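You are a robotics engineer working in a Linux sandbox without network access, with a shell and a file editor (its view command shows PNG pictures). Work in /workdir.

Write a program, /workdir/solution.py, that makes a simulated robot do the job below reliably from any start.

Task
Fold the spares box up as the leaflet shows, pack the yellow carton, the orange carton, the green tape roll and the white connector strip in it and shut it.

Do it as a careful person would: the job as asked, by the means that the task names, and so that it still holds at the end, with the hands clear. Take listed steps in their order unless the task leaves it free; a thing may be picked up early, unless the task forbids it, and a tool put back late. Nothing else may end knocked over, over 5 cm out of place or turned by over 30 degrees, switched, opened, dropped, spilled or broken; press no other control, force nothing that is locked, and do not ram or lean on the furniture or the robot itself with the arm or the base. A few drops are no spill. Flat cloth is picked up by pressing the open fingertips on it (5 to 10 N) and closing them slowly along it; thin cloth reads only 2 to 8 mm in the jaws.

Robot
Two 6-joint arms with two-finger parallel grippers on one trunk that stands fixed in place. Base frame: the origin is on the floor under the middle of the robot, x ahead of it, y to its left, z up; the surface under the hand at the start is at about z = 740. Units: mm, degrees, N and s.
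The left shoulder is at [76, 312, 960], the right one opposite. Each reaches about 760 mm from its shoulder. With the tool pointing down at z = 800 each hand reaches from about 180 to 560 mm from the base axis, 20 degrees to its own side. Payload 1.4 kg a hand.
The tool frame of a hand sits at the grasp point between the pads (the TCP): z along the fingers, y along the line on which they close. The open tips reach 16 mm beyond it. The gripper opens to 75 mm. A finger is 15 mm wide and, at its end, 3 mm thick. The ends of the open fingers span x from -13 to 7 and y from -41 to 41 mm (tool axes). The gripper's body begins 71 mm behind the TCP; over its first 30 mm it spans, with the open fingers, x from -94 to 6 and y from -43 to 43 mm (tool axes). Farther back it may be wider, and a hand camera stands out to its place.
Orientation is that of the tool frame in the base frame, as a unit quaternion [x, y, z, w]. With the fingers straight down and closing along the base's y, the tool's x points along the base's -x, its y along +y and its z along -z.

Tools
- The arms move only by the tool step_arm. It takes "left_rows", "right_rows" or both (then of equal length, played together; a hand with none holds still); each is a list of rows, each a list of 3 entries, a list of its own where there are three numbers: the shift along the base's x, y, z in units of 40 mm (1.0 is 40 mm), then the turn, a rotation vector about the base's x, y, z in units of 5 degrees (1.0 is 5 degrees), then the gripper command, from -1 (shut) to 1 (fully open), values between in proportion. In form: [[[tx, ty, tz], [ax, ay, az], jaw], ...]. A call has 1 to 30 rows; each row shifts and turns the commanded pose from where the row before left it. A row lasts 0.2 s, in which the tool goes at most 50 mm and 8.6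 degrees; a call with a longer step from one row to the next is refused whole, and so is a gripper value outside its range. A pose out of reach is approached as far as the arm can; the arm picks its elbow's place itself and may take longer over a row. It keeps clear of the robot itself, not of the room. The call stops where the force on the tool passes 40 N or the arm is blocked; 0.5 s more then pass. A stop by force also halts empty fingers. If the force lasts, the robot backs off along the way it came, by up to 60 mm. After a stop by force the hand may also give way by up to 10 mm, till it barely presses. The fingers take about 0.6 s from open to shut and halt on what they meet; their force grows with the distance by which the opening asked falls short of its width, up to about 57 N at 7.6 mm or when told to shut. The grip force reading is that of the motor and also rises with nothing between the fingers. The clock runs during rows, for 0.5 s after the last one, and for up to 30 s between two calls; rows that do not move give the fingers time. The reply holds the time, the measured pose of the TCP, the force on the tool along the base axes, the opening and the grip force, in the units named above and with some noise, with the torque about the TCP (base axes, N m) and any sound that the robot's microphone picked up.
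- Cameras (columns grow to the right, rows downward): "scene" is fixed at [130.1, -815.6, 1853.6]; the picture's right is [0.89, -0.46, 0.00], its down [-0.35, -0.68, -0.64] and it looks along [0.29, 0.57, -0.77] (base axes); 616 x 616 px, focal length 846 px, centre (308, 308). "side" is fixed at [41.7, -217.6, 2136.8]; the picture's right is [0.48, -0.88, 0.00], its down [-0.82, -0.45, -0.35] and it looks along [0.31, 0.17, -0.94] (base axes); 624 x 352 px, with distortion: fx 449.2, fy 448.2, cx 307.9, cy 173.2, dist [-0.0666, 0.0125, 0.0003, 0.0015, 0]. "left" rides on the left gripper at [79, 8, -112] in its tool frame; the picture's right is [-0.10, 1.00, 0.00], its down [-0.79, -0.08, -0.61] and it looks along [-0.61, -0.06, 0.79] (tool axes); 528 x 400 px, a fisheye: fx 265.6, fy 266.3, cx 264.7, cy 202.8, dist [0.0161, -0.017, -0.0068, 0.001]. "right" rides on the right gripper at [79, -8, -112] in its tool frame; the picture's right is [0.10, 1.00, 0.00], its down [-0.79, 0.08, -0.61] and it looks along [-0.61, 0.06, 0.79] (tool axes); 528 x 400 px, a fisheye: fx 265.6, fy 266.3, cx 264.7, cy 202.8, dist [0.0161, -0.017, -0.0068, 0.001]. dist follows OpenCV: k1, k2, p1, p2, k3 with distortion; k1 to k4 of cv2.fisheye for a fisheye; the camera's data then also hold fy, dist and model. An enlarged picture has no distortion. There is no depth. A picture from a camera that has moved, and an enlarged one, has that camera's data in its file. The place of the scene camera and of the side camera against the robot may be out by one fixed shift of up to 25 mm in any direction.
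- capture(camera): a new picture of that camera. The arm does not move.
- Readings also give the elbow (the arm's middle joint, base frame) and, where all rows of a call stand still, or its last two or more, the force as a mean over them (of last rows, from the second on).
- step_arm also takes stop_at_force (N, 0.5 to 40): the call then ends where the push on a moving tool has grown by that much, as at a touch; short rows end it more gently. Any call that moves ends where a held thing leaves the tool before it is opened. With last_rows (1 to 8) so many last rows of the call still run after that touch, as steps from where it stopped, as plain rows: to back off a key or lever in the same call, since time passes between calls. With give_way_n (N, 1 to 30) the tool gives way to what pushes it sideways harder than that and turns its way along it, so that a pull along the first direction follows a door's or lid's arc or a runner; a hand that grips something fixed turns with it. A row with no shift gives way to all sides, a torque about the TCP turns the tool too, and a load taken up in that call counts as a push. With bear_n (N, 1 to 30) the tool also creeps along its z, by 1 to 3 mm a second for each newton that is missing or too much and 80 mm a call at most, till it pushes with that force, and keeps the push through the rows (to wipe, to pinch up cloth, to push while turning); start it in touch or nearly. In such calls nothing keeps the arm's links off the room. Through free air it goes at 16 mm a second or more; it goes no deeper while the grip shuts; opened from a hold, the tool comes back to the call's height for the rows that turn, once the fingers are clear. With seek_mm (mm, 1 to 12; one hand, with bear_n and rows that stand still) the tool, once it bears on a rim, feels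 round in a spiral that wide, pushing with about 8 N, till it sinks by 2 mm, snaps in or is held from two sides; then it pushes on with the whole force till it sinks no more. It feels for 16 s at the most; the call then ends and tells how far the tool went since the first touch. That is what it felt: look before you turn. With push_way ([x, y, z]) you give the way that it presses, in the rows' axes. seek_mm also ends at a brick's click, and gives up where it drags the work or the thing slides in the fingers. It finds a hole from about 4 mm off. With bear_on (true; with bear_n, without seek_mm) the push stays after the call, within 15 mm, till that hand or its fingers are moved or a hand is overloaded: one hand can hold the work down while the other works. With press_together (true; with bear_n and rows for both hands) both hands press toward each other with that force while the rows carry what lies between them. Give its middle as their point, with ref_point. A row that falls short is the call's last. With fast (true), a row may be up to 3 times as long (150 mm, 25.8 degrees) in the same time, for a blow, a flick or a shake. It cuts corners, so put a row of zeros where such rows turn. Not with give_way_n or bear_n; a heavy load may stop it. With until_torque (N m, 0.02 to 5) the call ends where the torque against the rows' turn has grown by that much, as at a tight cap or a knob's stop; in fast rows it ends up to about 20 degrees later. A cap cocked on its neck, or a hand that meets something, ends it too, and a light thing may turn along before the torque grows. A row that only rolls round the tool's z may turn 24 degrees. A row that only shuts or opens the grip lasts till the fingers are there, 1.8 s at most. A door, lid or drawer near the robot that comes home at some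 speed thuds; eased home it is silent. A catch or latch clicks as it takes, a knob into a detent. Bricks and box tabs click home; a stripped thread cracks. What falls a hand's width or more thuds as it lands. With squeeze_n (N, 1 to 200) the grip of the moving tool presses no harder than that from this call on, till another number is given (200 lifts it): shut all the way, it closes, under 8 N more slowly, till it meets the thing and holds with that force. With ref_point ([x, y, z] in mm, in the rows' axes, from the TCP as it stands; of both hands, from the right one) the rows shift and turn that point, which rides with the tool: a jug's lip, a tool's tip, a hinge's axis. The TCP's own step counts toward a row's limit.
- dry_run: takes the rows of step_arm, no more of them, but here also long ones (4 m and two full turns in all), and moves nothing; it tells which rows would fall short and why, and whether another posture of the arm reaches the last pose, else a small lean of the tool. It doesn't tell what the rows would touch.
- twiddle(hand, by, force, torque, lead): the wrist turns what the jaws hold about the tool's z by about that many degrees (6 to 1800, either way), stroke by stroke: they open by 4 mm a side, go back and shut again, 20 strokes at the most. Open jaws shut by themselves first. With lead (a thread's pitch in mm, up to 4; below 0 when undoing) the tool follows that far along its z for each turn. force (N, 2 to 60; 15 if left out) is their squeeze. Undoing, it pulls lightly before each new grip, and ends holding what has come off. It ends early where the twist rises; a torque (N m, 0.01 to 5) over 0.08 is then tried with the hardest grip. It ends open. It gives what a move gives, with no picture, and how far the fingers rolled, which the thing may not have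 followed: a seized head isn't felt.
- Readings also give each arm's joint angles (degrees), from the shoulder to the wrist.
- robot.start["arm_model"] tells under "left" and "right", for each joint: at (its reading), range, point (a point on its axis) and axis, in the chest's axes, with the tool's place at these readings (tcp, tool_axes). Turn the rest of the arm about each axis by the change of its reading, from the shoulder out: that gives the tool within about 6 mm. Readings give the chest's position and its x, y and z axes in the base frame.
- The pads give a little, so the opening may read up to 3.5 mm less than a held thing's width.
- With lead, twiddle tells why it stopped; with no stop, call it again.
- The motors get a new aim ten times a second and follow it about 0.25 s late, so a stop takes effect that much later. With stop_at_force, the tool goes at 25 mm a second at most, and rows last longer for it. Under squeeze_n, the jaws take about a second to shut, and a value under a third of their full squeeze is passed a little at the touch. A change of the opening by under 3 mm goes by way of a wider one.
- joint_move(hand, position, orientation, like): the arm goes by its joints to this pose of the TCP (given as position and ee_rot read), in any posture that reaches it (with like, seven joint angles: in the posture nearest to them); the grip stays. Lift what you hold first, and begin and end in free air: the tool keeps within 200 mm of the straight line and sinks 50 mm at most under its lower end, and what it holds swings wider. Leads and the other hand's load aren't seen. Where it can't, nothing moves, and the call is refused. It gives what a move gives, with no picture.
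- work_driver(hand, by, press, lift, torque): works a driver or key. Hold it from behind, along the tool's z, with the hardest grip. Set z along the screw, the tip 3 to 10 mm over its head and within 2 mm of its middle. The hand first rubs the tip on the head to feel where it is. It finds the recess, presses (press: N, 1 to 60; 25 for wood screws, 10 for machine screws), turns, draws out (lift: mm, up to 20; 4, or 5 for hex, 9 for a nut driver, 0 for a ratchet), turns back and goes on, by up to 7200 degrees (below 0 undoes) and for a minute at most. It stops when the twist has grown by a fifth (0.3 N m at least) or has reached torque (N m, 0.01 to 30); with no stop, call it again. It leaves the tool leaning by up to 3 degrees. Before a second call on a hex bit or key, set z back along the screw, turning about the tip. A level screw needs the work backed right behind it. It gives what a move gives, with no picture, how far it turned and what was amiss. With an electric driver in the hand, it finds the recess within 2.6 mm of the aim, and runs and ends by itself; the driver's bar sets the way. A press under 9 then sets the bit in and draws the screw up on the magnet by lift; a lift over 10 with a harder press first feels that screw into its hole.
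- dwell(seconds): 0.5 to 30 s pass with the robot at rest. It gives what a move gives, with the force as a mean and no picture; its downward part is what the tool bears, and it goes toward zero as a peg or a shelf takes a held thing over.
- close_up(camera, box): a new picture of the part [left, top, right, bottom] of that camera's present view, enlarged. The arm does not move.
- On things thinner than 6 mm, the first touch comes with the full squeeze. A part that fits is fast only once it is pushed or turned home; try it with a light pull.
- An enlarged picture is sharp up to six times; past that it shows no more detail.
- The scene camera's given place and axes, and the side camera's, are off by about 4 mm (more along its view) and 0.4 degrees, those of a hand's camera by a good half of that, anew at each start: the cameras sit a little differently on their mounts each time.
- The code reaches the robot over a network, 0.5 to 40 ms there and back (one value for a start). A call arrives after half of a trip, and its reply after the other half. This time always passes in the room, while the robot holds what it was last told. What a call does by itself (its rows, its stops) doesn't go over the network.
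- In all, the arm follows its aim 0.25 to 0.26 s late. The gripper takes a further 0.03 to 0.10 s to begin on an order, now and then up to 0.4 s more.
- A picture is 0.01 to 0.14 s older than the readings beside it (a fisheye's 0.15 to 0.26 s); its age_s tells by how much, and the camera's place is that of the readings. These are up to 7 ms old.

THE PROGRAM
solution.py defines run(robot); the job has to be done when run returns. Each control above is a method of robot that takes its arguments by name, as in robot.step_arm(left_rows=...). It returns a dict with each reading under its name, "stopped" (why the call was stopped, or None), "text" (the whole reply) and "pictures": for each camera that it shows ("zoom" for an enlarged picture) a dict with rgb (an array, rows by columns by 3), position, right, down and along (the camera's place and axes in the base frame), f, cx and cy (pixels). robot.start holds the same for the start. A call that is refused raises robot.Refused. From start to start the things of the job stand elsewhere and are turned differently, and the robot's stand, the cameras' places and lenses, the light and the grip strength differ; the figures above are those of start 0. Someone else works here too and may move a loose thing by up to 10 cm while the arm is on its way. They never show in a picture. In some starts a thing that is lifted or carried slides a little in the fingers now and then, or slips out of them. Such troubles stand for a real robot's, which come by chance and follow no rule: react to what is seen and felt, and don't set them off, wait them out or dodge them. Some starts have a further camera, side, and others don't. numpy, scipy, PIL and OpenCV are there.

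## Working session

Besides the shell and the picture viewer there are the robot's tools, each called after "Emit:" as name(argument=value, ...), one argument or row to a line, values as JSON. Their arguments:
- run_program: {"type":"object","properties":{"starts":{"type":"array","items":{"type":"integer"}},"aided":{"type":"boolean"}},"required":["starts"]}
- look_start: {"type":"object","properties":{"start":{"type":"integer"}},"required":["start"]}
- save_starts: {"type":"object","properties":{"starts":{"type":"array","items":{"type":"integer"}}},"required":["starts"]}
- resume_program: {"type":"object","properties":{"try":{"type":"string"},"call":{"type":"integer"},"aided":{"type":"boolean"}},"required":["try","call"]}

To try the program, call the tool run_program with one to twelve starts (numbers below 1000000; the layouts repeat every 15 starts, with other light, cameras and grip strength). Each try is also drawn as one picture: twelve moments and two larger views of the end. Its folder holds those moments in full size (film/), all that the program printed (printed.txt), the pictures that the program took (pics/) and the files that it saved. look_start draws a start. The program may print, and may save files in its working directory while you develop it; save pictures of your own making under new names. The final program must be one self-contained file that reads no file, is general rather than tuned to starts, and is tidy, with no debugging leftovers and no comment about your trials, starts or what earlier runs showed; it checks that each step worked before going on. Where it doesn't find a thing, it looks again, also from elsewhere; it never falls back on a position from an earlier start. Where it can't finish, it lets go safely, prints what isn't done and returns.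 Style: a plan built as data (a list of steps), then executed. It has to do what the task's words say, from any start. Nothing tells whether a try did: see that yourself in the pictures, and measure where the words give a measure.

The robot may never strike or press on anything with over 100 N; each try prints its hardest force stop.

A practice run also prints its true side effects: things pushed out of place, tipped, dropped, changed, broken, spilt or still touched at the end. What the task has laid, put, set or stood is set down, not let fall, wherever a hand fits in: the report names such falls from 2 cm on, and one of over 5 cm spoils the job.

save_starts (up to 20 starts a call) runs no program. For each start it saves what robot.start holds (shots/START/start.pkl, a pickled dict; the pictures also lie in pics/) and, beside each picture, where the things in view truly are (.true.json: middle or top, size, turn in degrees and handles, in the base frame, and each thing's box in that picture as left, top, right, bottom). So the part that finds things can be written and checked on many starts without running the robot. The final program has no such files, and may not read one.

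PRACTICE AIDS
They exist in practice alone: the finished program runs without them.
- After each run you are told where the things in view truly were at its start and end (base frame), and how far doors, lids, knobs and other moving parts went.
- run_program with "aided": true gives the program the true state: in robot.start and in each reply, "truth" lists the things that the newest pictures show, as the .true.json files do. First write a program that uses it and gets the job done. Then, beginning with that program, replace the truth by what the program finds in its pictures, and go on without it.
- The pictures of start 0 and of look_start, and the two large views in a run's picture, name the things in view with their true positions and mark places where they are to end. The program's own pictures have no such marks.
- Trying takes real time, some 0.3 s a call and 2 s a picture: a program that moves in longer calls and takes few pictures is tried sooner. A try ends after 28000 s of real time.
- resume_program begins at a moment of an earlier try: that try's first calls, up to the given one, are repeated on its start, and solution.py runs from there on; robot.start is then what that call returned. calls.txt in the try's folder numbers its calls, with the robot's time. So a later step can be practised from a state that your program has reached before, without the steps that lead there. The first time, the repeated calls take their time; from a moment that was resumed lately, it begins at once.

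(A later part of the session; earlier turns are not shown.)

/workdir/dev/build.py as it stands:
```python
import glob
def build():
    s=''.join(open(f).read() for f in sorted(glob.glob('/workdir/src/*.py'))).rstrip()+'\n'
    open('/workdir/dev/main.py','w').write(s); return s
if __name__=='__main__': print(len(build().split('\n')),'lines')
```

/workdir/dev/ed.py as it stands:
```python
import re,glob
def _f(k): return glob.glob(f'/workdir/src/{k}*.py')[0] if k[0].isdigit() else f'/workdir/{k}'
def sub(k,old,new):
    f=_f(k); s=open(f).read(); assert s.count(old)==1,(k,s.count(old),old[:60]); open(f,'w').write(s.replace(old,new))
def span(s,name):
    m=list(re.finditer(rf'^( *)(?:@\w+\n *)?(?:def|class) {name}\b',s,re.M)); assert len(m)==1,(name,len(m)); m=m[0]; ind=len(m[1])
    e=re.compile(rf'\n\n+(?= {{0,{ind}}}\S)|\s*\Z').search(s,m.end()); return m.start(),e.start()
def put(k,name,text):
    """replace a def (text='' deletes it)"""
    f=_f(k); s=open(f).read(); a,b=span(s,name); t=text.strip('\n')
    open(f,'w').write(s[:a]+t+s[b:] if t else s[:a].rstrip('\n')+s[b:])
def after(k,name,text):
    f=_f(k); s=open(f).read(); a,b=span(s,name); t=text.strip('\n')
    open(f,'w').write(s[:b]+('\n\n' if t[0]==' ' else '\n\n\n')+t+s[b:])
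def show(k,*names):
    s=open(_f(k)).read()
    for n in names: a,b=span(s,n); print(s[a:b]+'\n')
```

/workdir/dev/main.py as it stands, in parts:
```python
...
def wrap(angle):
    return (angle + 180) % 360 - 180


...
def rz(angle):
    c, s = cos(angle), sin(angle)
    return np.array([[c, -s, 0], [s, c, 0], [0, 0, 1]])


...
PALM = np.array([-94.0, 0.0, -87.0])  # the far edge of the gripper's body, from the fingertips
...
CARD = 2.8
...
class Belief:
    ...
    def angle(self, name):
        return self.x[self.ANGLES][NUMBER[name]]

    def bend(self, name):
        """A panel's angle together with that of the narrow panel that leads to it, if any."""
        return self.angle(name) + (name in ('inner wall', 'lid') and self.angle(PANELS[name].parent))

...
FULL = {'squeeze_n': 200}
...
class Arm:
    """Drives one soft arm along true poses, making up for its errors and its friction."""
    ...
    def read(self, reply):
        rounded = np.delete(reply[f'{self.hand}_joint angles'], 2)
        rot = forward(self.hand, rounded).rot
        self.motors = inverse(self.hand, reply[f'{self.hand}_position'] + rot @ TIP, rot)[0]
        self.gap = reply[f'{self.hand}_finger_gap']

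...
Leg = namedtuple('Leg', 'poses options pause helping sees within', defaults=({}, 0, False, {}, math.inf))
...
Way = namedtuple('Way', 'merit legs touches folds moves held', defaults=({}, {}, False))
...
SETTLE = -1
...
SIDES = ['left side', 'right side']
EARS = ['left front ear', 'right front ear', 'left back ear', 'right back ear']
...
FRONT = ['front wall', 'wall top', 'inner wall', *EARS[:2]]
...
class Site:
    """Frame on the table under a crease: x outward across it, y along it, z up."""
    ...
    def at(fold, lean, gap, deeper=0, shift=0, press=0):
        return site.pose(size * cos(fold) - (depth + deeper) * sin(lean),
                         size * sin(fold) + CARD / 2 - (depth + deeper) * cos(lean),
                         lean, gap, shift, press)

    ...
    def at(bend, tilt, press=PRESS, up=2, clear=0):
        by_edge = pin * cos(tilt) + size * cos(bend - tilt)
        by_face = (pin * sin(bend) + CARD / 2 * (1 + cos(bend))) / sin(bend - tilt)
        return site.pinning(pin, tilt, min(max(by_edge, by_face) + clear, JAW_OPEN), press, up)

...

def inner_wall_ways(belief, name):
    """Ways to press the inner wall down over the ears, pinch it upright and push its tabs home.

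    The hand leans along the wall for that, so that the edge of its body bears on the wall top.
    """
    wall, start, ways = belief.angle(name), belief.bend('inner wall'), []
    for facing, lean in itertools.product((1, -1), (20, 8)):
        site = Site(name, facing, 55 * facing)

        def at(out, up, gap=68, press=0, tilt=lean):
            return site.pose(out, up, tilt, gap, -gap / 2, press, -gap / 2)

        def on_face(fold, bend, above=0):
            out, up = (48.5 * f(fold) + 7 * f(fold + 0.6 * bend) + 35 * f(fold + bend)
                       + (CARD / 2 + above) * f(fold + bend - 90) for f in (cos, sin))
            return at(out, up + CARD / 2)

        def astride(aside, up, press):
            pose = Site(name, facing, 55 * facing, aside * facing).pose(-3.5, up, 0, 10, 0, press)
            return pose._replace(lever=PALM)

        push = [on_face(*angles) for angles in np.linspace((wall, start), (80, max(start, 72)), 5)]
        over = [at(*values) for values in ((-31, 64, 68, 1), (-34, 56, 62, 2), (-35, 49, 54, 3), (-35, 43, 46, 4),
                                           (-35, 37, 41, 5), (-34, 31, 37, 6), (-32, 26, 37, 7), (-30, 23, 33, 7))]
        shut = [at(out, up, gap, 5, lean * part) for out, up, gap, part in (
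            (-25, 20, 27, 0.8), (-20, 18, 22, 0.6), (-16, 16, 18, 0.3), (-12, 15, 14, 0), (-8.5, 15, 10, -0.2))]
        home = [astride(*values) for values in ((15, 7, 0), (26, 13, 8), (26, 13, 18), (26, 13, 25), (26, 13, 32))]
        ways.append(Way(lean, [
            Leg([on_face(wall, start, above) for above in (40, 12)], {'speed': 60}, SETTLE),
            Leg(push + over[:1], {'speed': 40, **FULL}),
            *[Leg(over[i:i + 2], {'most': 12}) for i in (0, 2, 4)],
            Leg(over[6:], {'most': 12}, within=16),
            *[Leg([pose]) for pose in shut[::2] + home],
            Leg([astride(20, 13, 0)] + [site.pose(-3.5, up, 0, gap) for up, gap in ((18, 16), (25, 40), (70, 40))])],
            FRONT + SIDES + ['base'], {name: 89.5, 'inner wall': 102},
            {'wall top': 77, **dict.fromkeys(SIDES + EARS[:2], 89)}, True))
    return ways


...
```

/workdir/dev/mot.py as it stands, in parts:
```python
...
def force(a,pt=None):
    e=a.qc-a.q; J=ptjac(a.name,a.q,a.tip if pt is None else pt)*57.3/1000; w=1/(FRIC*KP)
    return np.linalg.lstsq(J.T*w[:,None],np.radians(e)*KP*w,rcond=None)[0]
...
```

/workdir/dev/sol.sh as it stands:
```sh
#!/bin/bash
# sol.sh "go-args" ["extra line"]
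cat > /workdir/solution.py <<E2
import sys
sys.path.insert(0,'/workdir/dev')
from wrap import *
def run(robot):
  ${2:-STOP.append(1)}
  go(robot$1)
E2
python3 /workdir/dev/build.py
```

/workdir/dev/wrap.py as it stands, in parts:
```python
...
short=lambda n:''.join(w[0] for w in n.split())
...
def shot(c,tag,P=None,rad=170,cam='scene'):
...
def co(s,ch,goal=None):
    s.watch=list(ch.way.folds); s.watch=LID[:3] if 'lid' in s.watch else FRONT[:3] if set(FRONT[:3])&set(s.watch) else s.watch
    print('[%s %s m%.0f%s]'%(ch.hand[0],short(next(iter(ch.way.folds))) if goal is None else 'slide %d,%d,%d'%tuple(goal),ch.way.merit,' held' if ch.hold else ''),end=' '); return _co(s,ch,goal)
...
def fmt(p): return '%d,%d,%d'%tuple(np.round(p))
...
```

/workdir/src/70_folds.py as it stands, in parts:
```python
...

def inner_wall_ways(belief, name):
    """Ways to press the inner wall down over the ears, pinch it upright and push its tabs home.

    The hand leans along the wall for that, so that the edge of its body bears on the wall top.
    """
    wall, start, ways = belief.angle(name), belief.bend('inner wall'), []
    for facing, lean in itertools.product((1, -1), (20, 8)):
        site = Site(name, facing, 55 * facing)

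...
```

```bash
cd /workdir/dev; ls ../runs/087_start0 ../runs/088_start0 ../runs/068_start14; cat ../runs/086_start0/printed.txt;  cat ../runs/088_start0/printed.txt; cat ../runs/068_start14/printed.txt; cat sheet.py; cat ../solution.py
```

```text
../runs/068_start14:
calls.txt
ck.pkl
film
film.png
log.pkl
pics
printed.txt
solution.py
v0255_r.jpg
v0308_r.jpg

../runs/087_start0:
calls.txt
ck.pkl
film
film.png
log.pkl
pics
printed.txt
solution.py
v0317_r.jpg
v0322_ssi.jpg
v0323_ssc.jpg
v0325_ssi.jpg
v0326_ssc.jpg
v0336_ssi.jpg
v0337_ssc.jpg
v0340_ssi.jpg
v0341_ssc.jpg
v0343_ssi.jpg
v0344_ssc.jpg
v0346_ssi.jpg
v0347_ssc.jpg
v0349_ssi.jpg
v0350_ssc.jpg
v0352_ssi.jpg
v0353_ssc.jpg
v0355_ssi.jpg
v0356_ssc.jpg
v0358_ssi.jpg
v0359_ssc.jpg
v0361_ssi.jpg
v0362_ssc.jpg
v0364_ssi.jpg
v0365_ssc.jpg
v0367_ssi.jpg
v0368_ssc.jpg
v0370_ssi.jpg
v0371_ssc.jpg
v0377_ssi.jpg
v0378_ssc.jpg

../runs/088_start0:
calls.txt
ck.pkl
film
film.png
log.pkl
pics
printed.txt
solution.py
v0317_r.jpg
v0322_ssi.jpg
v0324_ssi.jpg
v0327_ssi.jpg
v0330_ssi.jpg
v0333_ssi.jpg
[r rs m480]    !! 191 row 4 (right): force 40 N  
196   r g18 rs121 199 seen 435,-179,22 /435,-182,22 t0 rs=72/71 [117. 137.]
[r rs m480]    !! 208 row 10 (right): the arm was blocked (hand on something outside) 
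   !! 210 row 3 (right): the arm was blocked (hand on something outside) 
215   r g16 rs98 218 seen 414,-184,20 /410,-188,20 t0 rs=76/73 [118.5 142.5]
[r rs m480] 230   r g18 rs121 232 seen 406,-187,20 /405,-190,20 t0 rs=74/73 [120.5 156.5]
[r rs m480]    !! 241 row 10 (right): the arm was blocked (hand on something outside) 
   !! 243 row 3 (right): the arm was blocked (hand on something outside) 
248   r g16 rs98 250 seen 381,-194,19 /381,-197,19 t0 rs=79/73 [130.5 160. ]
[r ls m480] 262   r g18 ls120 264 seen 385,-192,20 /388,-195,20 t0 ls=71/72 [172. 206.]
[r ls m480] 276   r g18 ls122 278 seen 385,-193,20 /390,-195,20 t0 ls=72/72 [175.  197.5]
[r ls m480] 290   r g16 ls122 292 seen 389,-193,20 /394,-195,20 t0 ls=70/72 [186. 215.]
[r ls m480] 304   r g17 ls121 306 seen 393,-192,21 /398,-194,21 t0 ls=73/72 [177.  195.5]
[r ls m480] 318   r g17 ls122 320 seen 398,-191,21 /403,-193,22 t0 ls=73/72 [165.5 183. ]
[r rs m480]    !! 329 row 10 (right): the arm was blocked (hand on something outside) 
334   r g16 rs98 336 seen 372,-196,18 /374,-199,18 t0 rs=75/74 [180.5 218.5]

FAILED at 336 the left side does not stay folded
[r fw m20 held] 335   r g68/0N(-6,2,0) fw95 wt42 iw26 | g62/0N(-5,1,5)F0,0,-2 fw96 wt42 iw30 | g46/1N(-5,1,14)F1,1,-6 fw96 wt43 iw34 | g38/5N(-7,2,22)F2,3,-14 fw95 wt43 iw37

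FAILED at 335 the card does not give way
no view [ 35.4 -72.7]
no view [ 41.8 -78. ]
no view [ 67.9 -96.9]
no view [ 69.9 -98.2]
no view [ 72.3 -98.5]
no view [ 75.1 -98.2]
no view [ 76.3 -98.6]
no view [ 76.5 -98.8]
no view [ 76.4 -99.1]
no view [ 75.7 -99.3]
no view [ 74.9 -99.5]
   !! 288 row 2 (right): the held thing left the tool  [-1.4  2.2 19. ] [ 2.6 -1.   1.1]
   !! 289 row 2 (right): the held thing left the tool  [ 2.6 -1.   1.1] [ 0.6 -0.1  0.3]
no view [  98. -107.]
no view [  93.7 -107.1]
no view [  93.7 -107.1]
no view [  93.7 -107.1]
   !! 298  ['heard: click, click']
no view [  93.5 -107. ]
no view [  93.6 -107. ]
no view [ 53.1 -86.6]
306   r g68/0N(-2,-1,-3) fw72 wt44 iw32 lfe84 | g68/2N(-1,-4,-10)F1,-5,-6 fw87 wt64 iw90 lfe89 | g55/1N(-2,-4,-14) fw88 wt63 iw92 lfe89 | g43/1N(-3,-3,-15) fw88 wt62 iw90 lfe89 | g33/1N(-4,-3,-15) fw88 wt62 iw90 lfe89 | g27/1N(-4,-4,-16) fw88 wt62 iw97 lfe89 | g22/1N(-4,-3,-16) fw89 wt63 iw102 lfe90 | g18/2N(-2,-3,-16) fw89 wt64 iw106 lfe90 | g14/0N(-2,-2,-15) fw90 wt64 iw111 lfe90 | g11/3N(-2,-1,-15) fw90 wt65 iw115 lfe90 | g9/23N(6,-2,-6) fw90 wt62 iw118 lfe90 | g10/2N(31,0,-12) fw90 wt70 iw109 lfe90 | g10/2N(35,0,-15) fw90 wt78 iw102 lfe90 | g10/2N(35,0,-16) fw90 wt80 iw100 lfe90 | g10/2N(35,0,-19) fw90 wt80 iw100 lfe90 | g10/2N(17,0,-10) fw90 wt80 iw100 lfe90 | g40/0N(2,1,0) fw90 wt78 iw101 lfe90
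1
308 seen 464,-273,-17 /469,-273,-15 t0 l=0/0 [108. 176.]
CK 308 
import sys,glob,cv2,numpy as np,os
# sheet.py [run] [pattern] [cols] [size]
run=sys.argv[1] if len(sys.argv)>1 and sys.argv[1]!='-' else os.path.basename(sorted(glob.glob('/workdir/runs/*'))[-1])
pat=sys.argv[2] if len(sys.argv)>2 else '*'; cols=int(sys.argv[3]) if len(sys.argv)>3 else 4; S=int(sys.argv[4]) if len(sys.argv)>4 else 400
fs=sorted(set(sum([glob.glob(f'/workdir/runs/{run}/v{p}.jpg') for p in pat.split(',')],[]))); ims=[cv2.imread(f) for f in fs]
H=max(int(S*i.shape[0]/i.shape[1]) for i in ims); cols=min(cols,len(fs))
W=np.zeros(((len(fs)+cols-1)//cols*H,cols*S,3),'u1')
for k,(f,i) in enumerate(zip(fs,ims)):
    i=cv2.resize(i,(S,int(S*i.shape[0]/i.shape[1])),interpolation=cv2.INTER_AREA); i=(255*(i/255.)**.75).astype('u1')
    cv2.putText(i,(f.split('/')[-2].split('start')[-1]+':' if '*' in run else '')+os.path.basename(f)[1:-4],(3,14),0,.45,(0,255,255),1); W[k//cols*H:k//cols*H+i.shape[0],k%cols*S:k%cols*S+S]=i
cv2.imwrite('/workdir/dev/a.png',W); print(len(fs),W.shape)
import sys
sys.path.insert(0,'/workdir/dev')
from wrap import *
def run(robot):
  STOP.append(1); AT[0]=-70; PLAN[6]=PLAN[6]._replace(action=lambda c,n,l,w:c.perform(w(c.belief,n[0])))
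  go(robot,'085',315,verb={6:[110,'side']},last=6)
```

```bash
cd /workdir/dev; cat ../runs/087_start0/printed.txt | head -c 3000; echo; python3 sheet.py 087_start0 '0325*,0326*,0336*,0337*,0340*,0341*,0349*,0350*,0364*,0365*,0377*,0378*' 4 380
```

```text
[r fw m20 held]    !! 372 row 3 (right): force 40 N   [ 0.7 -1.2 14.2] [-1.6  1.5  4.3]
   !! 379 row 2 (right): force 41 N   [-0.8 -5.9  5. ] [-1.7 -0.4  3.8]
   !! 384 row 3 (right): force 43 N   [ 3.1 -7.8  5.6] [0.  1.2 4.6]
   !! 389 row 3 (right): force 42 N   [ 3.2 -7.8  7.2] [-0.7  0.8  4.2]
   !! 394 row 3 (right): force 41 N   [-1.9 -4.8  5.1] [0.  1.2 3.7]
   !! 399 row 3 (right): force 40 N   [-1.4 -5.   5.7] [-0.3  1.6  3.9]
   !! 404 row 3 (right): force 41 N   [ 2.8 -7.1  8.4] [1.  0.8 4.7]

FAILED at 405 the right hand met too much force

12 (1140, 1520, 3)
```

View /workdir/dev/a.png

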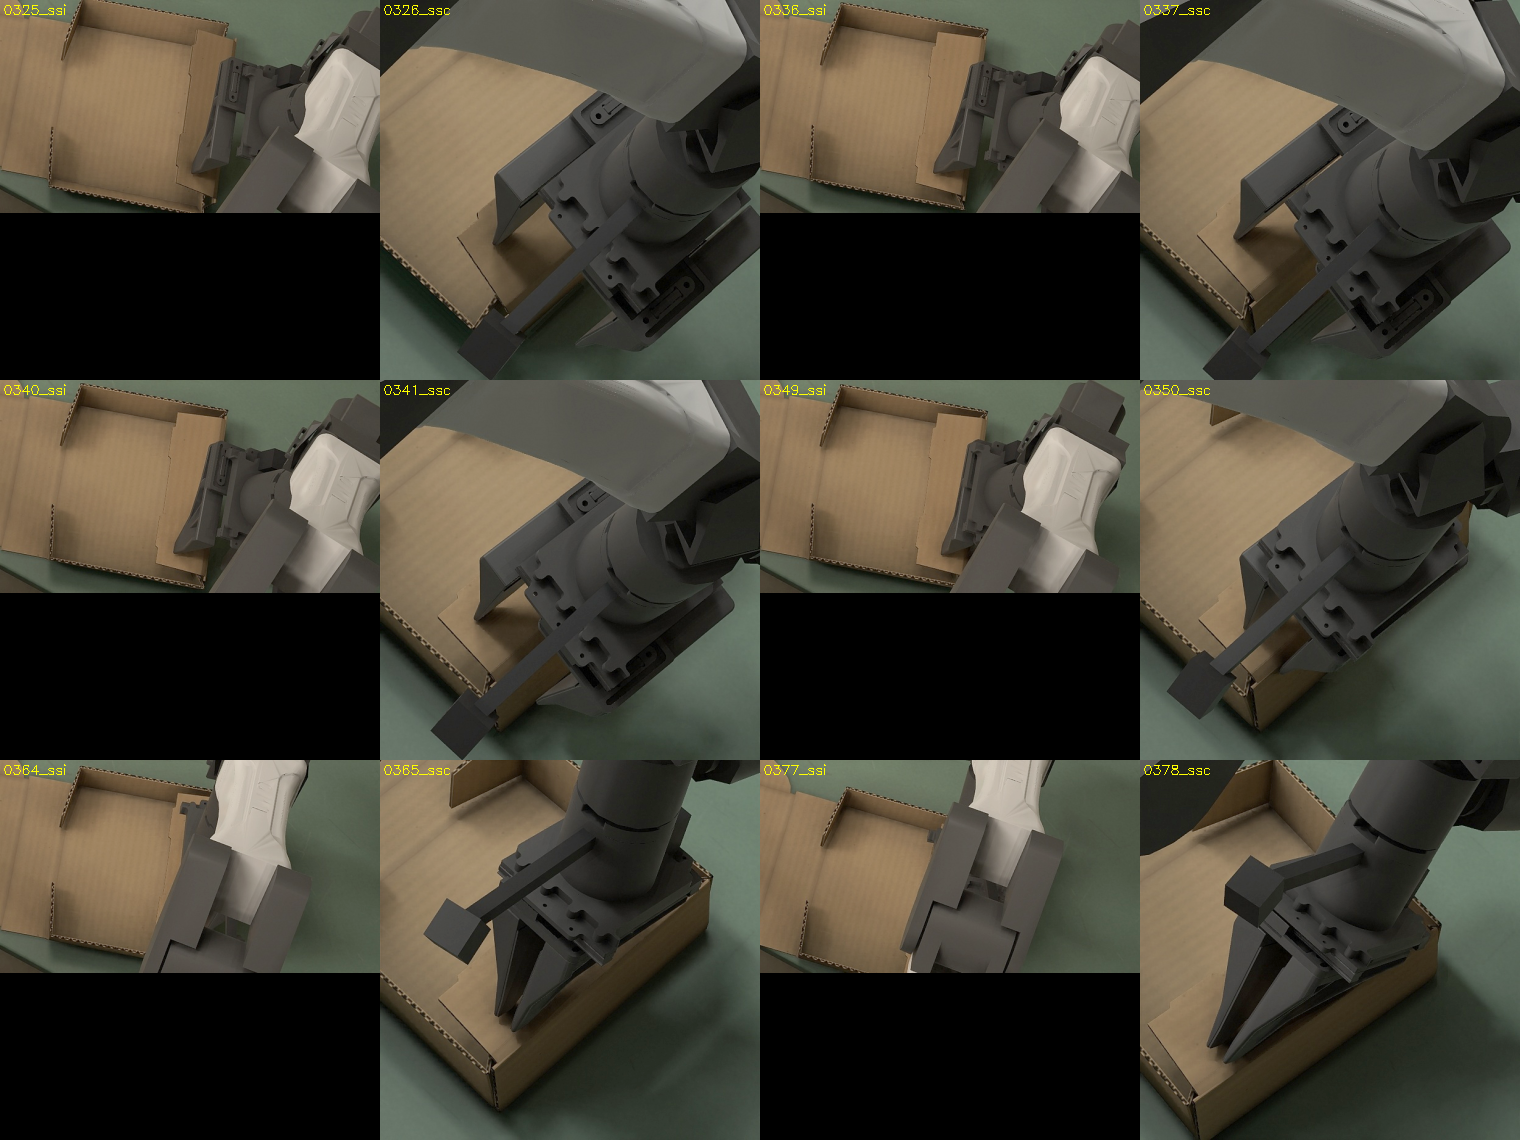

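```bash
cd /workdir/dev; for d in /tmp/src_bak1 /tmp/src_bak2; do ls -la $d | head -4; done; python3 - <<'EOF'
import re
s=open('/tmp/src_bak2/70_folds.py').read()
a=s.index('def inner_wall_ways'); b=s.index('\ndef ',a+5); print(s[a:b])
EOF
cat ../runs/087_start0/solution.py; python3 sheet.py 088_start0 '*ssi' 3 500
```

```text
total 88
drwxr-xr-x 2 agent agent  4096 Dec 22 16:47 .
drwxrwxrwt 9 root  root   4096 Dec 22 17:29 ..
-rw-r--r-- 1 agent agent  1488 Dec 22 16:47 10_base.py
total 100
drwxr-xr-x 2 agent agent  4096 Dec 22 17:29 .
drwxrwxrwt 9 root  root   4096 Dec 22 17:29 ..
-rw-r--r-- 1 agent agent  1683 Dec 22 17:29 10_base.py
def inner_wall_ways(belief):
    """Ways to press the inner wall down over the ears and pinch its tabs into the slots."""
    wall, start, ways = belief.angle('front wall'), belief.angle('inner wall'), []
    for facing, lean in itertools.product((1, -1), (20, 8)):
        site = Site('front wall', facing, 55 * facing)

        def at(fold, bend, tilt=lean, gap=68, press=0, above=0):
            top = fold + min(90, 0.6 * bend)
            out, up = (48.5 * f(fold) + 7 * f(top) + 35 * f(fold + bend)
                       + (CARD / 2 + above) * f(fold + bend - 90) for f in (cos, sin))
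            return site.pose(out, up + CARD / 2, tilt, gap, -gap / 2, press, -gap / 2)

        bend = max(start, 76)
        push = [at(*angles) for angles in np.linspace((wall, start), (72, bend), 5)]
        over = [at(*angles, press=press) for *angles, press in np.linspace((72, bend, 2), (74, 140, 10), 9)]
        back = [at(fold, 140, lean, gap, 10) for fold, gap in np.linspace((76, 60), (90, 32), 6)]
        shut = [at(90, *values, 10) for values in ((148, lean * 0.8, 27), (156, lean * 0.6, 22),
                                                   (164, lean * 0.3, 18), (172, 0, 14), (180, -4, 10))]
        rock = [Site('front wall', facing, 55 * facing, a * facing).pose(-3.5, up, 0, 10, 0, press) for a, up, press in ((15, 7, 8), (26, 13, 12), (26, 13, 22), (26, 13, 30), (26, 13, 35), (20, 13, 3))]
        ways.append(Way(lean, [
            Leg([at(wall, start, above=above) for above in (40, 12)], {'speed': 60}, SETTLE),
            Leg(push + over[:1], {'speed': 40, **FULL}),
            Leg(over, {'most': 10}),
            *[Leg([pose]) for pose in back[1::2] + shut + rock],
            Leg([site.pose(-3.5, up, tilt, gap) for up, tilt, gap in ((18, 0, 16), (25, 0, 40), (70, 0, 40))])], FRONT + ['left side', 'right side', 'base']))
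    return ways


LID = [name for name in PANELS if _hangs_on(name, 'back wall')]


import sys
sys.path.insert(0,'/workdir/dev')
from wrap import *
def run(robot):
  STOP.append(1); AT[0]=-70; PLAN[6]=PLAN[6]._replace(action=lambda c,n,l,w:c.perform(w(c.belief,n[0])))
  go(robot,'085',315,verb={6:[110,'side','scene']},last=6)
5 (560, 1500, 3)
```

View /workdir/dev/a.png

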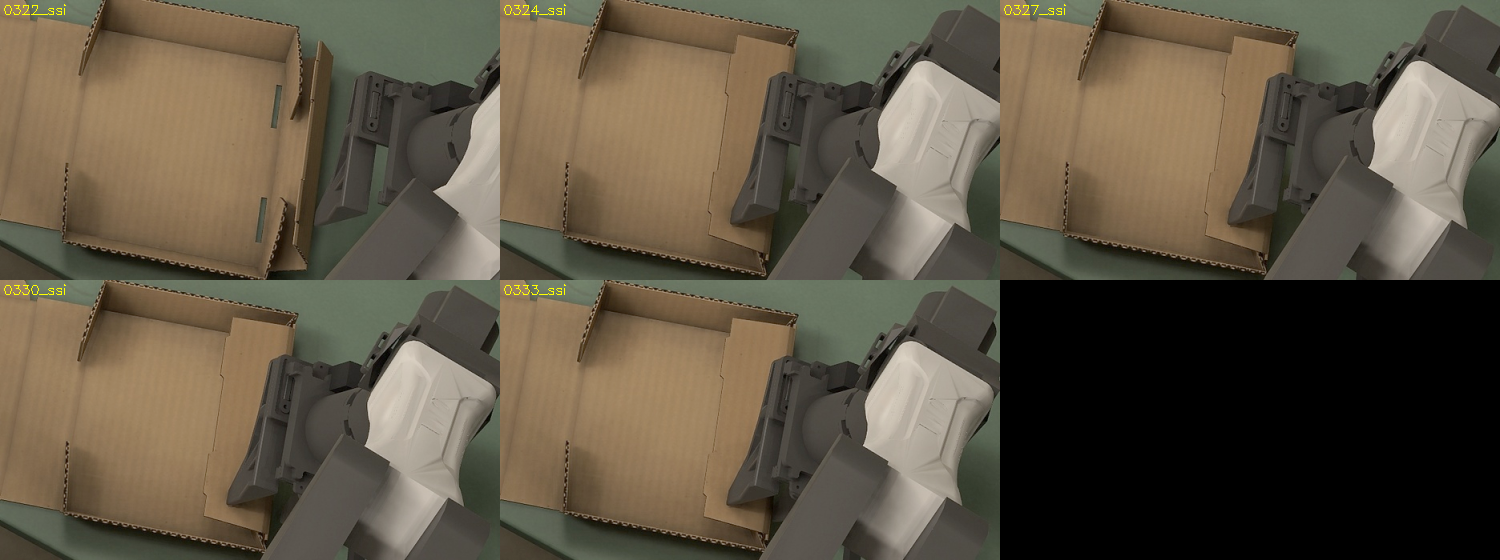

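```bash
cd /workdir/dev && python3 - <<'EOF'
from ed import *
sub('70','''        push = [on_face(*angles) for angles in np.linspace((wall, start), (80, max(start, 72)), 5)]
        over = [at(*values) for values in ((-31, 64, 68, 1), (-34, 56, 62, 2), (-35, 49, 54, 3), (-35, 43, 46, 4),
                                           (-35, 37, 41, 5), (-34, 31, 37, 6), (-32, 26, 37, 7), (-30, 23, 33, 7))]
''','''        push = [on_face(*angles) for angles in np.linspace((wall, start), (90, start + 6), 6)]
        over = [at(*values) for values in ((-40, 64, 68, 1), (-34, 61, 68, 2), (-28, 58, 68, 3), (-24, 54, 68, 3),
                                           (-23, 47, 66, 4), (-24, 40, 58, 4), (-26, 33, 46, 5), (-28, 26, 35, 6))]
''')
sub('70','''Leg(push + over[:1], {'speed': 40, **FULL}),
            *[Leg(over[i:i + 2], {'most': 12}) for i in (0, 2, 4)],''','''Leg(push + over[:1], {'speed': 40, **FULL}),
            *[Leg(over[i:i + 2], {'most': 12}) for i in (0, 2, 4)],''')
sub('dev/wrap.py',"FRONT[:3] if set(FRONT[:3])&set(s.watch) else s.watch","FRONT+SIDES if len(s.watch)==2 and 'wall top' in ch.way.moves else FRONT[:3] if set(FRONT[:3])&set(s.watch) else s.watch")
EOF
./sol.sh ",'085',315,verb={6:[110,'side']},last=6" "STOP.append(1); AT[0]=-70; PLAN[6]=PLAN[6]._replace(action=lambda c,n,l,w:c.perform(w(c.belief,n[0])))"
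```

```text
1919 lines
```

Emit:
resume_program(
  try="085_start0",
  call=315,
  aided=true,
)

```text
start 0: the program ran to its end; ended at 789 s after 20 calls; force stops 0; side effects: sb box front is still touched; sb box inner is still touched; sb box lid is still touched; picture: runs/089_start0/film.png
truly, at the start (base frame, mm): spares box middle [489.0, -187.0, 741.0], turned 19.0 degrees; yellow carton middle [335.0, 202.0, 749.0], turned -115.0 degrees; spares box inside top [488.0, -185.0, 743.0], turned 19.0 degrees; orange carton middle [475.0, 176.0, 749.0], turned -90.0 degrees; green tape roll middle [645.0, 43.0, 749.0], turned 128.0 degrees; white connector strip middle [571.0, 167.0, 748.0], turned -160.0 degrees; ring burr middle [355.0, 540.0, 752.0], turned -90.0 degrees; spares box left back ear middle [350.0, -124.0, 741.0], turned to 0.0 degrees (shut 90.0, open 0.0); brass thumb nut middle [355.0, 465.0, 747.0], turned -90.0 degrees; spares box left lid wing middle [325.0, -22.0, 741.0], turned to 0.0 degrees (shut 90.0, open 0.0); coffee grinder middle [495.0, 465.0, 808.0], turned -90.0 degrees; spares box left side middle [384.0, -223.0, 741.0], turned to 0.0 degrees (shut 90.0, open 0.0); rusty burr middle [355.0, 375.0, 755.0], turned -90.0 degrees; spares box back wall middle [454.0, -87.0, 741.0], turned to -0.0 degrees (shut 90.0, open 0.0); spares box lid middle [421.0, 8.0, 741.0], turned to 0.0 degrees (shut 90.0, open 0.0); hopper lid middle [470.0, 625.0, 754.0], turned -90.0 degrees
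truly, at the end (base frame, mm): spares box middle [416.0, -194.0, 741.0], turned 18.0 degrees; yellow carton middle [335.0, 202.0, 749.0], turned -115.0 degrees; spares box inside top [415.0, -193.0, 743.0], turned 18.0 degrees; orange carton middle [475.0, 176.0, 749.0], turned -90.0 degrees; green tape roll middle [645.0, 43.0, 749.0], turned 128.0 degrees; white connector strip middle [571.0, 167.0, 748.0], turned -160.0 degrees; spares box left front ear middle [372.0, -275.0, 770.0], turned to 120.1 degrees (shut 90.0, open 0.0); spares box lid flap middle [325.0, 94.0, 742.0], turned to 0.3 degrees (shut 90.0, open 0.0); spares box lid middle [354.0, 2.0, 741.0], turned to -0.1 degrees (shut 90.0, open 0.0); spares box wall top middle [439.0, -266.0, 792.0], turned to 38.6 degrees (shut 90.0, open 0.0); spares box inner wall middle [431.0, -241.0, 796.0], turned to 42.2 degrees (shut 90.0, open 0.0); spares box front wall middle [440.0, -270.0, 766.0], turned to 95.2 degrees (shut 90.0, open 0.0); spares box left side middle [329.0, -222.0, 765.0], turned to 78.0 degrees (shut 90.0, open 0.0); spares box left lid wing middle [257.0, -25.0, 741.0], turned to 0.1 degrees (shut 90.0, open 0.0); spares box right lid wing middle [449.0, 36.0, 742.0], turned to 0.3 degrees (shut 90.0, open 0.0); spares box right front ear middle [499.0, -234.0, 770.0], turned to 121.8 degrees (shut 90.0, open 0.0)
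truly, parts that move: spares box left back ear turns from 90 (shut) to 0 (open) degrees: 0 at the start, 0 to 0 on the way, 0 at the end; spares box left lid wing turns from 90 (shut) to 0 (open) degrees: 0 at the start, 0 to 0.1 on the way, 0.1 at the end; spares box left side turns from 90 (shut) to 0 (open) degrees: 0 at the start, 0 to 78 on the way, 78 at the end; spares box back wall turns from 90 (shut) to 0 (open) degrees: -0 at the start, -0 to -0 on the way, -0 at the end; spares box lid turns from 90 (shut) to 0 (open) degrees: 0 at the start, -0.1 to 0 on the way, -0.1 at the end; spares box lid flap turns from 90 (shut) to 0 (open) degrees: 0.3 at the start, 0.3 to 0.3 on the way, 0.3 at the end; spares box inner wall turns from 90 (shut) to 0 (open) degrees: 17.4 at the start, 17.4 to 42.2 on the way, 42.2 at the end; spares box wall top turns from 90 (shut) to 0 (open) degrees: 38.3 at the start, 38.3 to 41.3 on the way, 38.6 at the end
[r fw m20 held] 335   r g68/0N(-5,-5,1) fw96 wt40 iw26 lfe116 rfe118 ls75 | g68/0N(-5,2,2)F1,1,-3 fw96 wt40 iw28 lfe117 rfe118 ls75 | g68/2N(-5,10,7)F1,1,-3 fw95 wt41 iw31 lfe117 rfe119 ls76 | g59/2N(-5,11,16)F1,0,-7 fw96 wt40 iw36 lfe120 rfe121 ls77

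FAILED at 335 the card does not give way
```

```bash
cd /workdir/dev && python3 - <<'EOF'
from ed import *
sub('70','''        push = [on_face(*angles) for angles in np.linspace((wall, start), (90, start + 6), 6)]
        over = [at(*values) for values in ((-40, 64, 68, 1), (-34, 61, 68, 2), (-28, 58, 68, 3), (-24, 54, 68, 3),
                                           (-23, 47, 66, 4), (-24, 40, 58, 4), (-26, 33, 46, 5), (-28, 26, 35, 6))]
''','''        push = [on_face(*angles) for angles in np.linspace((wall, start), (72, start + 8), 5)]
        over = [at(*values) for values in ((-14, 71, 68, 1), (-15, 63, 68, 2), (-15, 56, 68, 3), (-15, 49, 68, 4),
                                           (-17, 42, 66, 4), (-21, 36, 58, 4), (-27, 31, 46, 5), (-30, 26, 37, 6))]
''')
sub('70','''Leg(push + over[:1], {'speed': 40, **FULL}),
            *[Leg(over[i:i + 2], {'most': 12}) for i in (0, 2, 4)],''','''Leg(push, {'speed': 40, **FULL}),
            *[Leg(over[i:i + 1], {'most': 12}) for i in range(6)],''')
EOF
./sol.sh ",'085',315,verb={6:[110,'side']},last=6" "STOP.append(1); AT[0]=-70; PLAN[6]=PLAN[6]._replace(action=lambda c,n,l,w:c.perform(w(c.belief,n[0])))"; grep -n "fw\|iw\|wt" ../runs/085_start0/printed.txt | head
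```

```text
1919 lines
35:[r iw m96]    !! 243 row 3 (right): the held thing left the tool 
36:245   r g47 fw-0 wt8 iw28 247 seen 447,-173,24 /451,-176,24 t0 fw=0/0 wt=0/-1 iw=4/10 [238.5 255.5]
37:[r iw m132] 261   r g41 fw-0 wt4 iw48 263 seen 443,-170,26 /447,-173,26 t0 fw=0/0 wt=0/-1 iw=22/24 [246.5 290.5]
40:[r fw m122 held] 292   r g2 fw95 wt6 iw50 T3 294 seen 404,-174,17 /408,-177,17 t0 fw=55/54 wt=0/1 iw=22/36 [253.  319.5]
42:[r iw m55 held] 313   r g6 fw82 wt68 iw3 315 seen 410,-190,18 /416,-194,18 t0 fw=55/56 wt=37/38 iw=22/17 [203.5 242.5]
44:[r fw m20 held]    !! 338 row 2 (right): force 40 N   [-0.4 -0.7 14.3] [-1.2  2.   4.2]
50:376   r  378 seen 386,-199,12 /388,-200,11 t0 fw=57/56 wt=77/52 iw=36/22 [102.5 204.5]
51:[r fw m20 held]    !! 407 row 3 (right): force 40 N   [-0.5 -3.2  7.9] [0.4 1.3 2.8]
53:418 seen 351,-204,4 /354,-205,4 t0 fw=56/56 wt=77/55 iw=18/22 [103.  185.5]
54:[r fw m20 held]    !! 443 row 2 (right): force 50 N   [-1.3 -1.  19.4] [-1.2  2.4  3.6]
```

Emit:
resume_program(
  try="085_start0",
  call=315,
  aided=true,
)

```text
start 0: the program ran to its end; ended at 787 s after 23 calls; force stops 0; side effects: sb box front is still touched; sb box inner is still touched; sb box lid is still touched; picture: runs/090_start0/film.png
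truly, at the start (base frame, mm): spares box middle [489.0, -187.0, 741.0], turned 19.0 degrees; yellow carton middle [335.0, 202.0, 749.0], turned -115.0 degrees; spares box inside top [488.0, -185.0, 743.0], turned 19.0 degrees; orange carton middle [475.0, 176.0, 749.0], turned -90.0 degrees; green tape roll middle [645.0, 43.0, 749.0], turned 128.0 degrees; white connector strip middle [571.0, 167.0, 748.0], turned -160.0 degrees; ring burr middle [355.0, 540.0, 752.0], turned -90.0 degrees; spares box left back ear middle [350.0, -124.0, 741.0], turned to 0.0 degrees (shut 90.0, open 0.0); brass thumb nut middle [355.0, 465.0, 747.0], turned -90.0 degrees; spares box left lid wing middle [325.0, -22.0, 741.0], turned to 0.0 degrees (shut 90.0, open 0.0); coffee grinder middle [495.0, 465.0, 808.0], turned -90.0 degrees; spares box left side middle [384.0, -223.0, 741.0], turned to 0.0 degrees (shut 90.0, open 0.0); rusty burr middle [355.0, 375.0, 755.0], turned -90.0 degrees; spares box back wall middle [454.0, -87.0, 741.0], turned to -0.0 degrees (shut 90.0, open 0.0); spares box lid middle [421.0, 8.0, 741.0], turned to 0.0 degrees (shut 90.0, open 0.0); hopper lid middle [470.0, 625.0, 754.0], turned -90.0 degrees
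truly, at the end (base frame, mm): spares box middle [416.0, -194.0, 741.0], turned 18.0 degrees; yellow carton middle [335.0, 202.0, 749.0], turned -115.0 degrees; spares box inside top [415.0, -193.0, 743.0], turned 18.0 degrees; orange carton middle [475.0, 176.0, 749.0], turned -90.0 degrees; green tape roll middle [645.0, 43.0, 749.0], turned 128.0 degrees; white connector strip middle [571.0, 167.0, 748.0], turned -160.0 degrees; spares box left front ear middle [371.0, -275.0, 770.0], turned to 120.7 degrees (shut 90.0, open 0.0); spares box lid flap middle [325.0, 94.0, 742.0], turned to 0.3 degrees (shut 90.0, open 0.0); spares box lid middle [354.0, 2.0, 741.0], turned to -0.1 degrees (shut 90.0, open 0.0); spares box wall top middle [438.0, -265.0, 792.0], turned to 43.4 degrees (shut 90.0, open 0.0); spares box inner wall middle [431.0, -241.0, 796.0], turned to 36.1 degrees (shut 90.0, open 0.0); spares box front wall middle [440.0, -270.0, 766.0], turned to 95.2 degrees (shut 90.0, open 0.0); spares box left side middle [329.0, -222.0, 765.0], turned to 78.2 degrees (shut 90.0, open 0.0); spares box left lid wing middle [257.0, -25.0, 741.0], turned to 0.1 degrees (shut 90.0, open 0.0); spares box right lid wing middle [449.0, 36.0, 742.0], turned to 0.3 degrees (shut 90.0, open 0.0); spares box right front ear middle [499.0, -233.0, 770.0], turned to 122.8 degrees (shut 90.0, open 0.0)
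truly, parts that move: spares box left back ear turns from 90 (shut) to 0 (open) degrees: 0 at the start, 0 to 0 on the way, 0 at the end; spares box left lid wing turns from 90 (shut) to 0 (open) degrees: 0 at the start, 0 to 0.1 on the way, 0.1 at the end; spares box left side turns from 90 (shut) to 0 (open) degrees: 0 at the start, 0 to 78.2 on the way, 78.2 at the end; spares box back wall turns from 90 (shut) to 0 (open) degrees: -0 at the start, -0 to -0 on the way, -0 at the end; spares box lid turns from 90 (shut) to 0 (open) degrees: 0 at the start, -0.1 to 0 on the way, -0.1 at the end; spares box lid flap turns from 90 (shut) to 0 (open) degrees: 0.3 at the start, 0.3 to 0.3 on the way, 0.3 at the end; spares box inner wall turns from 90 (shut) to 0 (open) degrees: 17.4 at the start, 17.4 to 36.1 on the way, 36.1 at the end; spares box wall top turns from 90 (shut) to 0 (open) degrees: 38.3 at the start, 38.3 to 43.9 on the way, 43.4 at the end
[r fw m20 held] 338   r g68/0N(-6,-1,-4) fw79 wt42 iw23 lfe90 rfe91 ls70 | g68/0N(-6,2,0)F0,0,0 fw80 wt42 iw26 lfe93 rfe95 ls71 | g68/0N(-6,5,5)F0,0,0 fw83 wt42 iw28 lfe98 rfe100 ls71 | g68/0N(-7,9,9)F0,0,0 fw86 wt42 iw30 lfe104 rfe106 ls72 | g68/1N(-7,14,12)F0,0,0 fw91 wt43 iw31 lfe112 rfe114 ls74 | g68/2N(-7,16,15)F0,0,0 fw95 wt43 iw32 lfe119 rfe121 ls77 | g58/1N(-7,14,20)F0,0,0 fw96 wt43 iw33 lfe120 rfe122 ls78

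FAILED at 338 the card does not give way
```

```bash
cd /workdir/dev && python3 - <<'EOF'
from ed import *
put('70','inner_wall_ways','''
def inner_wall_ways(belief, name):
    """Ways to press the inner wall down over the ears, pinch it upright and push its tabs home.

    The hand leans along the wall for that, so that the edge of its body bears on the wall top.
    """
    wall, start, ways = belief.angle(name), belief.bend('inner wall'), []
    for facing, lean in itertools.product((1, -1), (8, 20)):
        site = Site(name, facing, 55 * facing)

        def at(out, up, gap=68, press=0, tilt=lean):
            return site.pose(out, up, tilt, gap, -gap / 2, press, -gap / 2)

        def on_face(fold, bend, above=0):
            out, up = (48.5 * f(fold) + 7 * f(fold + 0.6 * bend) + 38 * f(fold + bend)
                       + (CARD / 2 + above) * f(fold + bend - 90) for f in (cos, sin))
            return at(out, up + CARD / 2)

        def astride(aside, up, press):
            pose = Site(name, facing, 55 * facing, aside * facing).pose(-3.5, up, 0, 10, 0, press)
            return pose._replace(lever=PALM)

        push = [on_face(*angles) for angles in np.linspace((wall, start), (70, start + 8), 4)]
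        over = [at(*values) for values in (*np.linspace((-13, 76, 68, 0.5), (-17, 44, 68, 4), 9),
                                           *np.linspace((-19, 40, 64, 4), (-30, 25, 37, 5), 6))]
        shut = [at(out, up, gap, 5, lean * part) for out, up, gap, part in (
            (-25, 20, 27, 0.8), (-20, 18, 22, 0.6), (-16, 16, 18, 0.3), (-12, 15, 14, 0), (-8.5, 15, 10, -0.2))]
        home = [astride(*values) for values in ((15, 7, 0), (26, 13, 8), (26, 13, 18), (26, 13, 25), (26, 13, 32))]
        ways.append(Way(-lean, [
            Leg([on_face(wall, start, above) for above in (40, 12)], {'speed': 60}, SETTLE),
            Leg(push + over, {'speed': 40, 'most': 12, **FULL}, within=16),
            *[Leg([pose]) for pose in shut[::2] + home],
            Leg([astride(20, 13, 0)] + [site.pose(-3.5, up, 0, gap) for up, gap in ((18, 16), (25, 40), (70, 40))])],
            FRONT + SIDES + ['base'], {name: 89.5, 'inner wall': 102},
            {'wall top': 77, **dict.fromkeys(SIDES + EARS[:2], 89)}, True))
    return ways
''')
s=open('wrap.py').read()
s+='''
EACH={}
_work=Arm.work
def work(a,*p,**k):
    try: _work(a,*p,**k)
    finally:
        c=a.cell
        if EACH and not MOCK and getattr(c,'watch',0):
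            place=c.belief.place; gf=c.last[a.hand+'_gripper_force'] if c.last else 0; d=(a.pose().tip-a.goal.tip)@rz(place[2]); EACH['k']=EACH.get('k',0)+1
            if EACH['k']%EACH.get('every',1)==0:
                shot(c,'e',np.r_[place[:2],790]+rz(place[2])[:,1]*AT[0],110,EACH['cam'])
                g=(a.goal.tip+a.goal.rot@a.goal.lever-np.r_[place[:2],740])@rz(place[2])
                print(c.n,'@%s'%fmt(g[1:]),'g%.0f/%.0f'%(a.gap,gf),'d'+fmt(d),'F'+fmt(a.goal.force@rz(place[2])),' '.join('%s%.0f'%(short(n),FRESH[n]['now']) for n in c.watch if n in FRESH))
Arm.work=work
'''
open('wrap.py','w').write(s)
EOF
./sol.sh ",'085',315,last=6" "STOP.append(1); AT[0]=-70; EACH.update(cam='side'); PLAN[6]=PLAN[6]._replace(action=lambda c,n,l,w:c.perform(w(c.belief,n[0])))"
```

```text
1917 lines
```

Emit:
resume_program(
  try="085_start0",
  call=315,
  aided=true,
)

```text
start 0: the program crashed; ended at 773 s after 4 calls; force stops 0; side effects: sb box lid is still touched; picture: runs/091_start0/film.png
truly, at the start (base frame, mm): spares box middle [489.0, -187.0, 741.0], turned 19.0 degrees; yellow carton middle [335.0, 202.0, 749.0], turned -115.0 degrees; spares box inside top [488.0, -185.0, 743.0], turned 19.0 degrees; orange carton middle [475.0, 176.0, 749.0], turned -90.0 degrees; green tape roll middle [645.0, 43.0, 749.0], turned 128.0 degrees; white connector strip middle [571.0, 167.0, 748.0], turned -160.0 degrees; ring burr middle [355.0, 540.0, 752.0], turned -90.0 degrees; spares box left back ear middle [350.0, -124.0, 741.0], turned to 0.0 degrees (shut 90.0, open 0.0); brass thumb nut middle [355.0, 465.0, 747.0], turned -90.0 degrees; spares box left lid wing middle [325.0, -22.0, 741.0], turned to 0.0 degrees (shut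 90.0, open 0.0); coffee grinder middle [495.0, 465.0, 808.0], turned -90.0 degrees; spares box left side middle [384.0, -223.0, 741.0], turned to 0.0 degrees (shut 90.0, open 0.0); rusty burr middle [355.0, 375.0, 755.0], turned -90.0 degrees; spares box back wall middle [454.0, -87.0, 741.0], turned to -0.0 degrees (shut 90.0, open 0.0); spares box lid middle [421.0, 8.0, 741.0], turned to 0.0 degrees (shut 90.0, open 0.0); hopper lid middle [470.0, 625.0, 754.0], turned -90.0 degrees
truly, at the end (base frame, mm): spares box middle [416.0, -194.0, 742.0], turned 18.0 degrees; yellow carton middle [335.0, 202.0, 749.0], turned -115.0 degrees; spares box inside top [415.0, -193.0, 743.0], turned 18.0 degrees; orange carton middle [475.0, 176.0, 749.0], turned -90.0 degrees; green tape roll middle [645.0, 43.0, 749.0], turned 128.0 degrees; white connector strip middle [571.0, 167.0, 748.0], turned -160.0 degrees; spares box lid flap middle [325.0, 94.0, 742.0], turned to 0.3 degrees (shut 90.0, open 0.0); spares box lid middle [354.0, 2.0, 741.0], turned to -0.0 degrees (shut 90.0, open 0.0); spares box inner wall middle [446.0, -289.0, 810.0], turned to 17.4 degrees (shut 90.0, open 0.0); spares box left front ear middle [377.0, -293.0, 774.0], turned to 83.1 degrees (shut 90.0, open 0.0); spares box wall top middle [449.0, -297.0, 785.0], turned to 38.3 degrees (shut 90.0, open 0.0); spares box front wall middle [445.0, -285.0, 762.0], turned to 56.2 degrees (shut 90.0, open 0.0); spares box left lid wing middle [257.0, -25.0, 741.0], turned to 0.1 degrees (shut 90.0, open 0.0); spares box right lid wing middle [449.0, 35.0, 742.0], turned to 0.3 degrees (shut 90.0, open 0.0); spares box back wall middle [384.0, -94.0, 741.0], turned to -0.0 degrees (shut 90.0, open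 0.0); spares box right front ear middle [506.0, -252.0, 774.0], turned to 83.3 degrees (shut 90.0, open 0.0)
truly, parts that move: spares box left back ear turns from 90 (shut) to 0 (open) degrees: 0 at the start, 0 to 0 on the way, 0 at the end; spares box left lid wing turns from 90 (shut) to 0 (open) degrees: 0 at the start, 0 to 0.1 on the way, 0.1 at the end; spares box left side turns from 90 (shut) to 0 (open) degrees: 0 at the start, 0 to 0 on the way, 0 at the end; spares box back wall turns from 90 (shut) to 0 (open) degrees: -0 at the start, -0 to -0 on the way, -0 at the end; spares box lid turns from 90 (shut) to 0 (open) degrees: 0 at the start, 0 to 0 on the way, -0 at the end; spares box lid flap turns from 90 (shut) to 0 (open) degrees: 0.3 at the start, 0.3 to 0.3 on the way, 0.3 at the end; spares box inner wall turns from 90 (shut) to 0 (open) degrees: 17.4 at the start, 17.4 to 17.4 on the way, 17.4 at the end; spares box wall top turns from 90 (shut) to 0 (open) degrees: 38.3 at the start, 38.3 to 38.3 on the way, 38.3 at the end
[r fw m-8 held] 319   r  Traceback (most recent call last):
  File "<frozen runpy>", line 203, in _run_module_as_main
  File "<frozen runpy>", line 88, in _run_code
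  File "solution.py", line 6, in run
    go(robot,'085',315,last=6)
    ~~^^^^^^^^^^^^^^^^^^^^^^^^
  File "/workdir/dev/wrap.py", line 116, in go
    VERB[:]=verb.get(k,[0]); r=attempt(c,PLAN[k]); c.step=k+1
                               ~~~~~~~^^^^^^^^^^^
  File "/workdir/dev/main.py", line 1902, in attempt
    return step.action(cell, *step.arguments)
           ~~~~~~~~~~~^^^^^^^^^^^^^^^^^^^^^^^
  File "solution.py", line 5, in <lambda>
    STOP.append(1); AT[0]=-70; EACH.update(cam='side'); PLAN[6]=PLAN[6]._replace(action=lambda c,n,l,w:c.perform(w(c.belief,n[0])))
                                                                                                       ~~~~~~~~~^^^^^^^^^^^^^^^^^^
  File "/workdir/dev/main.py", line 1293, in perform
    elif self._carry_out(choice):
         ~~~~~~~~~~~~~~~^^^^^^^^
  File "/workdir/dev/wrap.py", line 85, in co
    print('[%s %s m%.0f%s]'%(ch.hand[0],short(next(iter(ch.way.folds))) if goal is None else 'slide %d,%d,%d'%tuple(goal),ch.way.merit,' held' if ch.hold else ''),end=' '); return _co(s,ch,goal)
                                                                                                                                                                                    ~~~^^^^^^^^^^^
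  File "/workdir/dev/main.py", line 1277, in _carry_out
    self.follow(hand, way.legs, self.belief.place)
    ~~~~~~~~~~~^^^^^^^^^^^^^^^^^^^^^^^^^^^^^^^^^^^
  File "/workdir/dev/wrap.py", line 79, in follow
    try: _follow(s,h,spy(),place)
         ~~~~~~~^^^^^^^^^^^^^^^^^
  File "/workdir/dev/main.py", line 1257, in follow
    move(*(placed(pose, place) for pose in leg.poses), **leg.options)
    ~~~~^^^^^^^^^^^^^^^^^^^^^^^^^^^^^^^^^^^^^^^^^^^^^^^^^^^^^^^^^^^^^
  File "/workdir/dev/wrap.py", line 154, in work
    print(c.n,'@%s'%fmt(g[1:]),'g%.0f/%.0f'%(a.gap,gf),'d'+fmt(d),'F'+fmt(a.goal.force@rz(place[2])),' '.join('%s%.0f'%(short(n),FRESH[n]['now']) for n in c.watch if n in FRESH))
                    ~~~^^^^^^^
  File "/workdir/dev/wrap.py", line 92, in fmt
    def fmt(p): return '%d,%d,%d'%tuple(np.round(p))
                       ~~~~~~~~~~^~~~~~~~~~~~~~~~~~~
TypeError: not enough arguments for format string
```

```bash
cd /workdir/dev && python3 - <<'EOF'
from ed import *
sub('dev/wrap.py',"def fmt(p): return '%d,%d,%d'%tuple(np.round(p))","def fmt(p): return ','.join('%d'%x for x in np.round(p))")
EOF
python3 mock.py 0 | tail -3
```

```text
L0 [r fw m-8 held] |6 0s| END
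```

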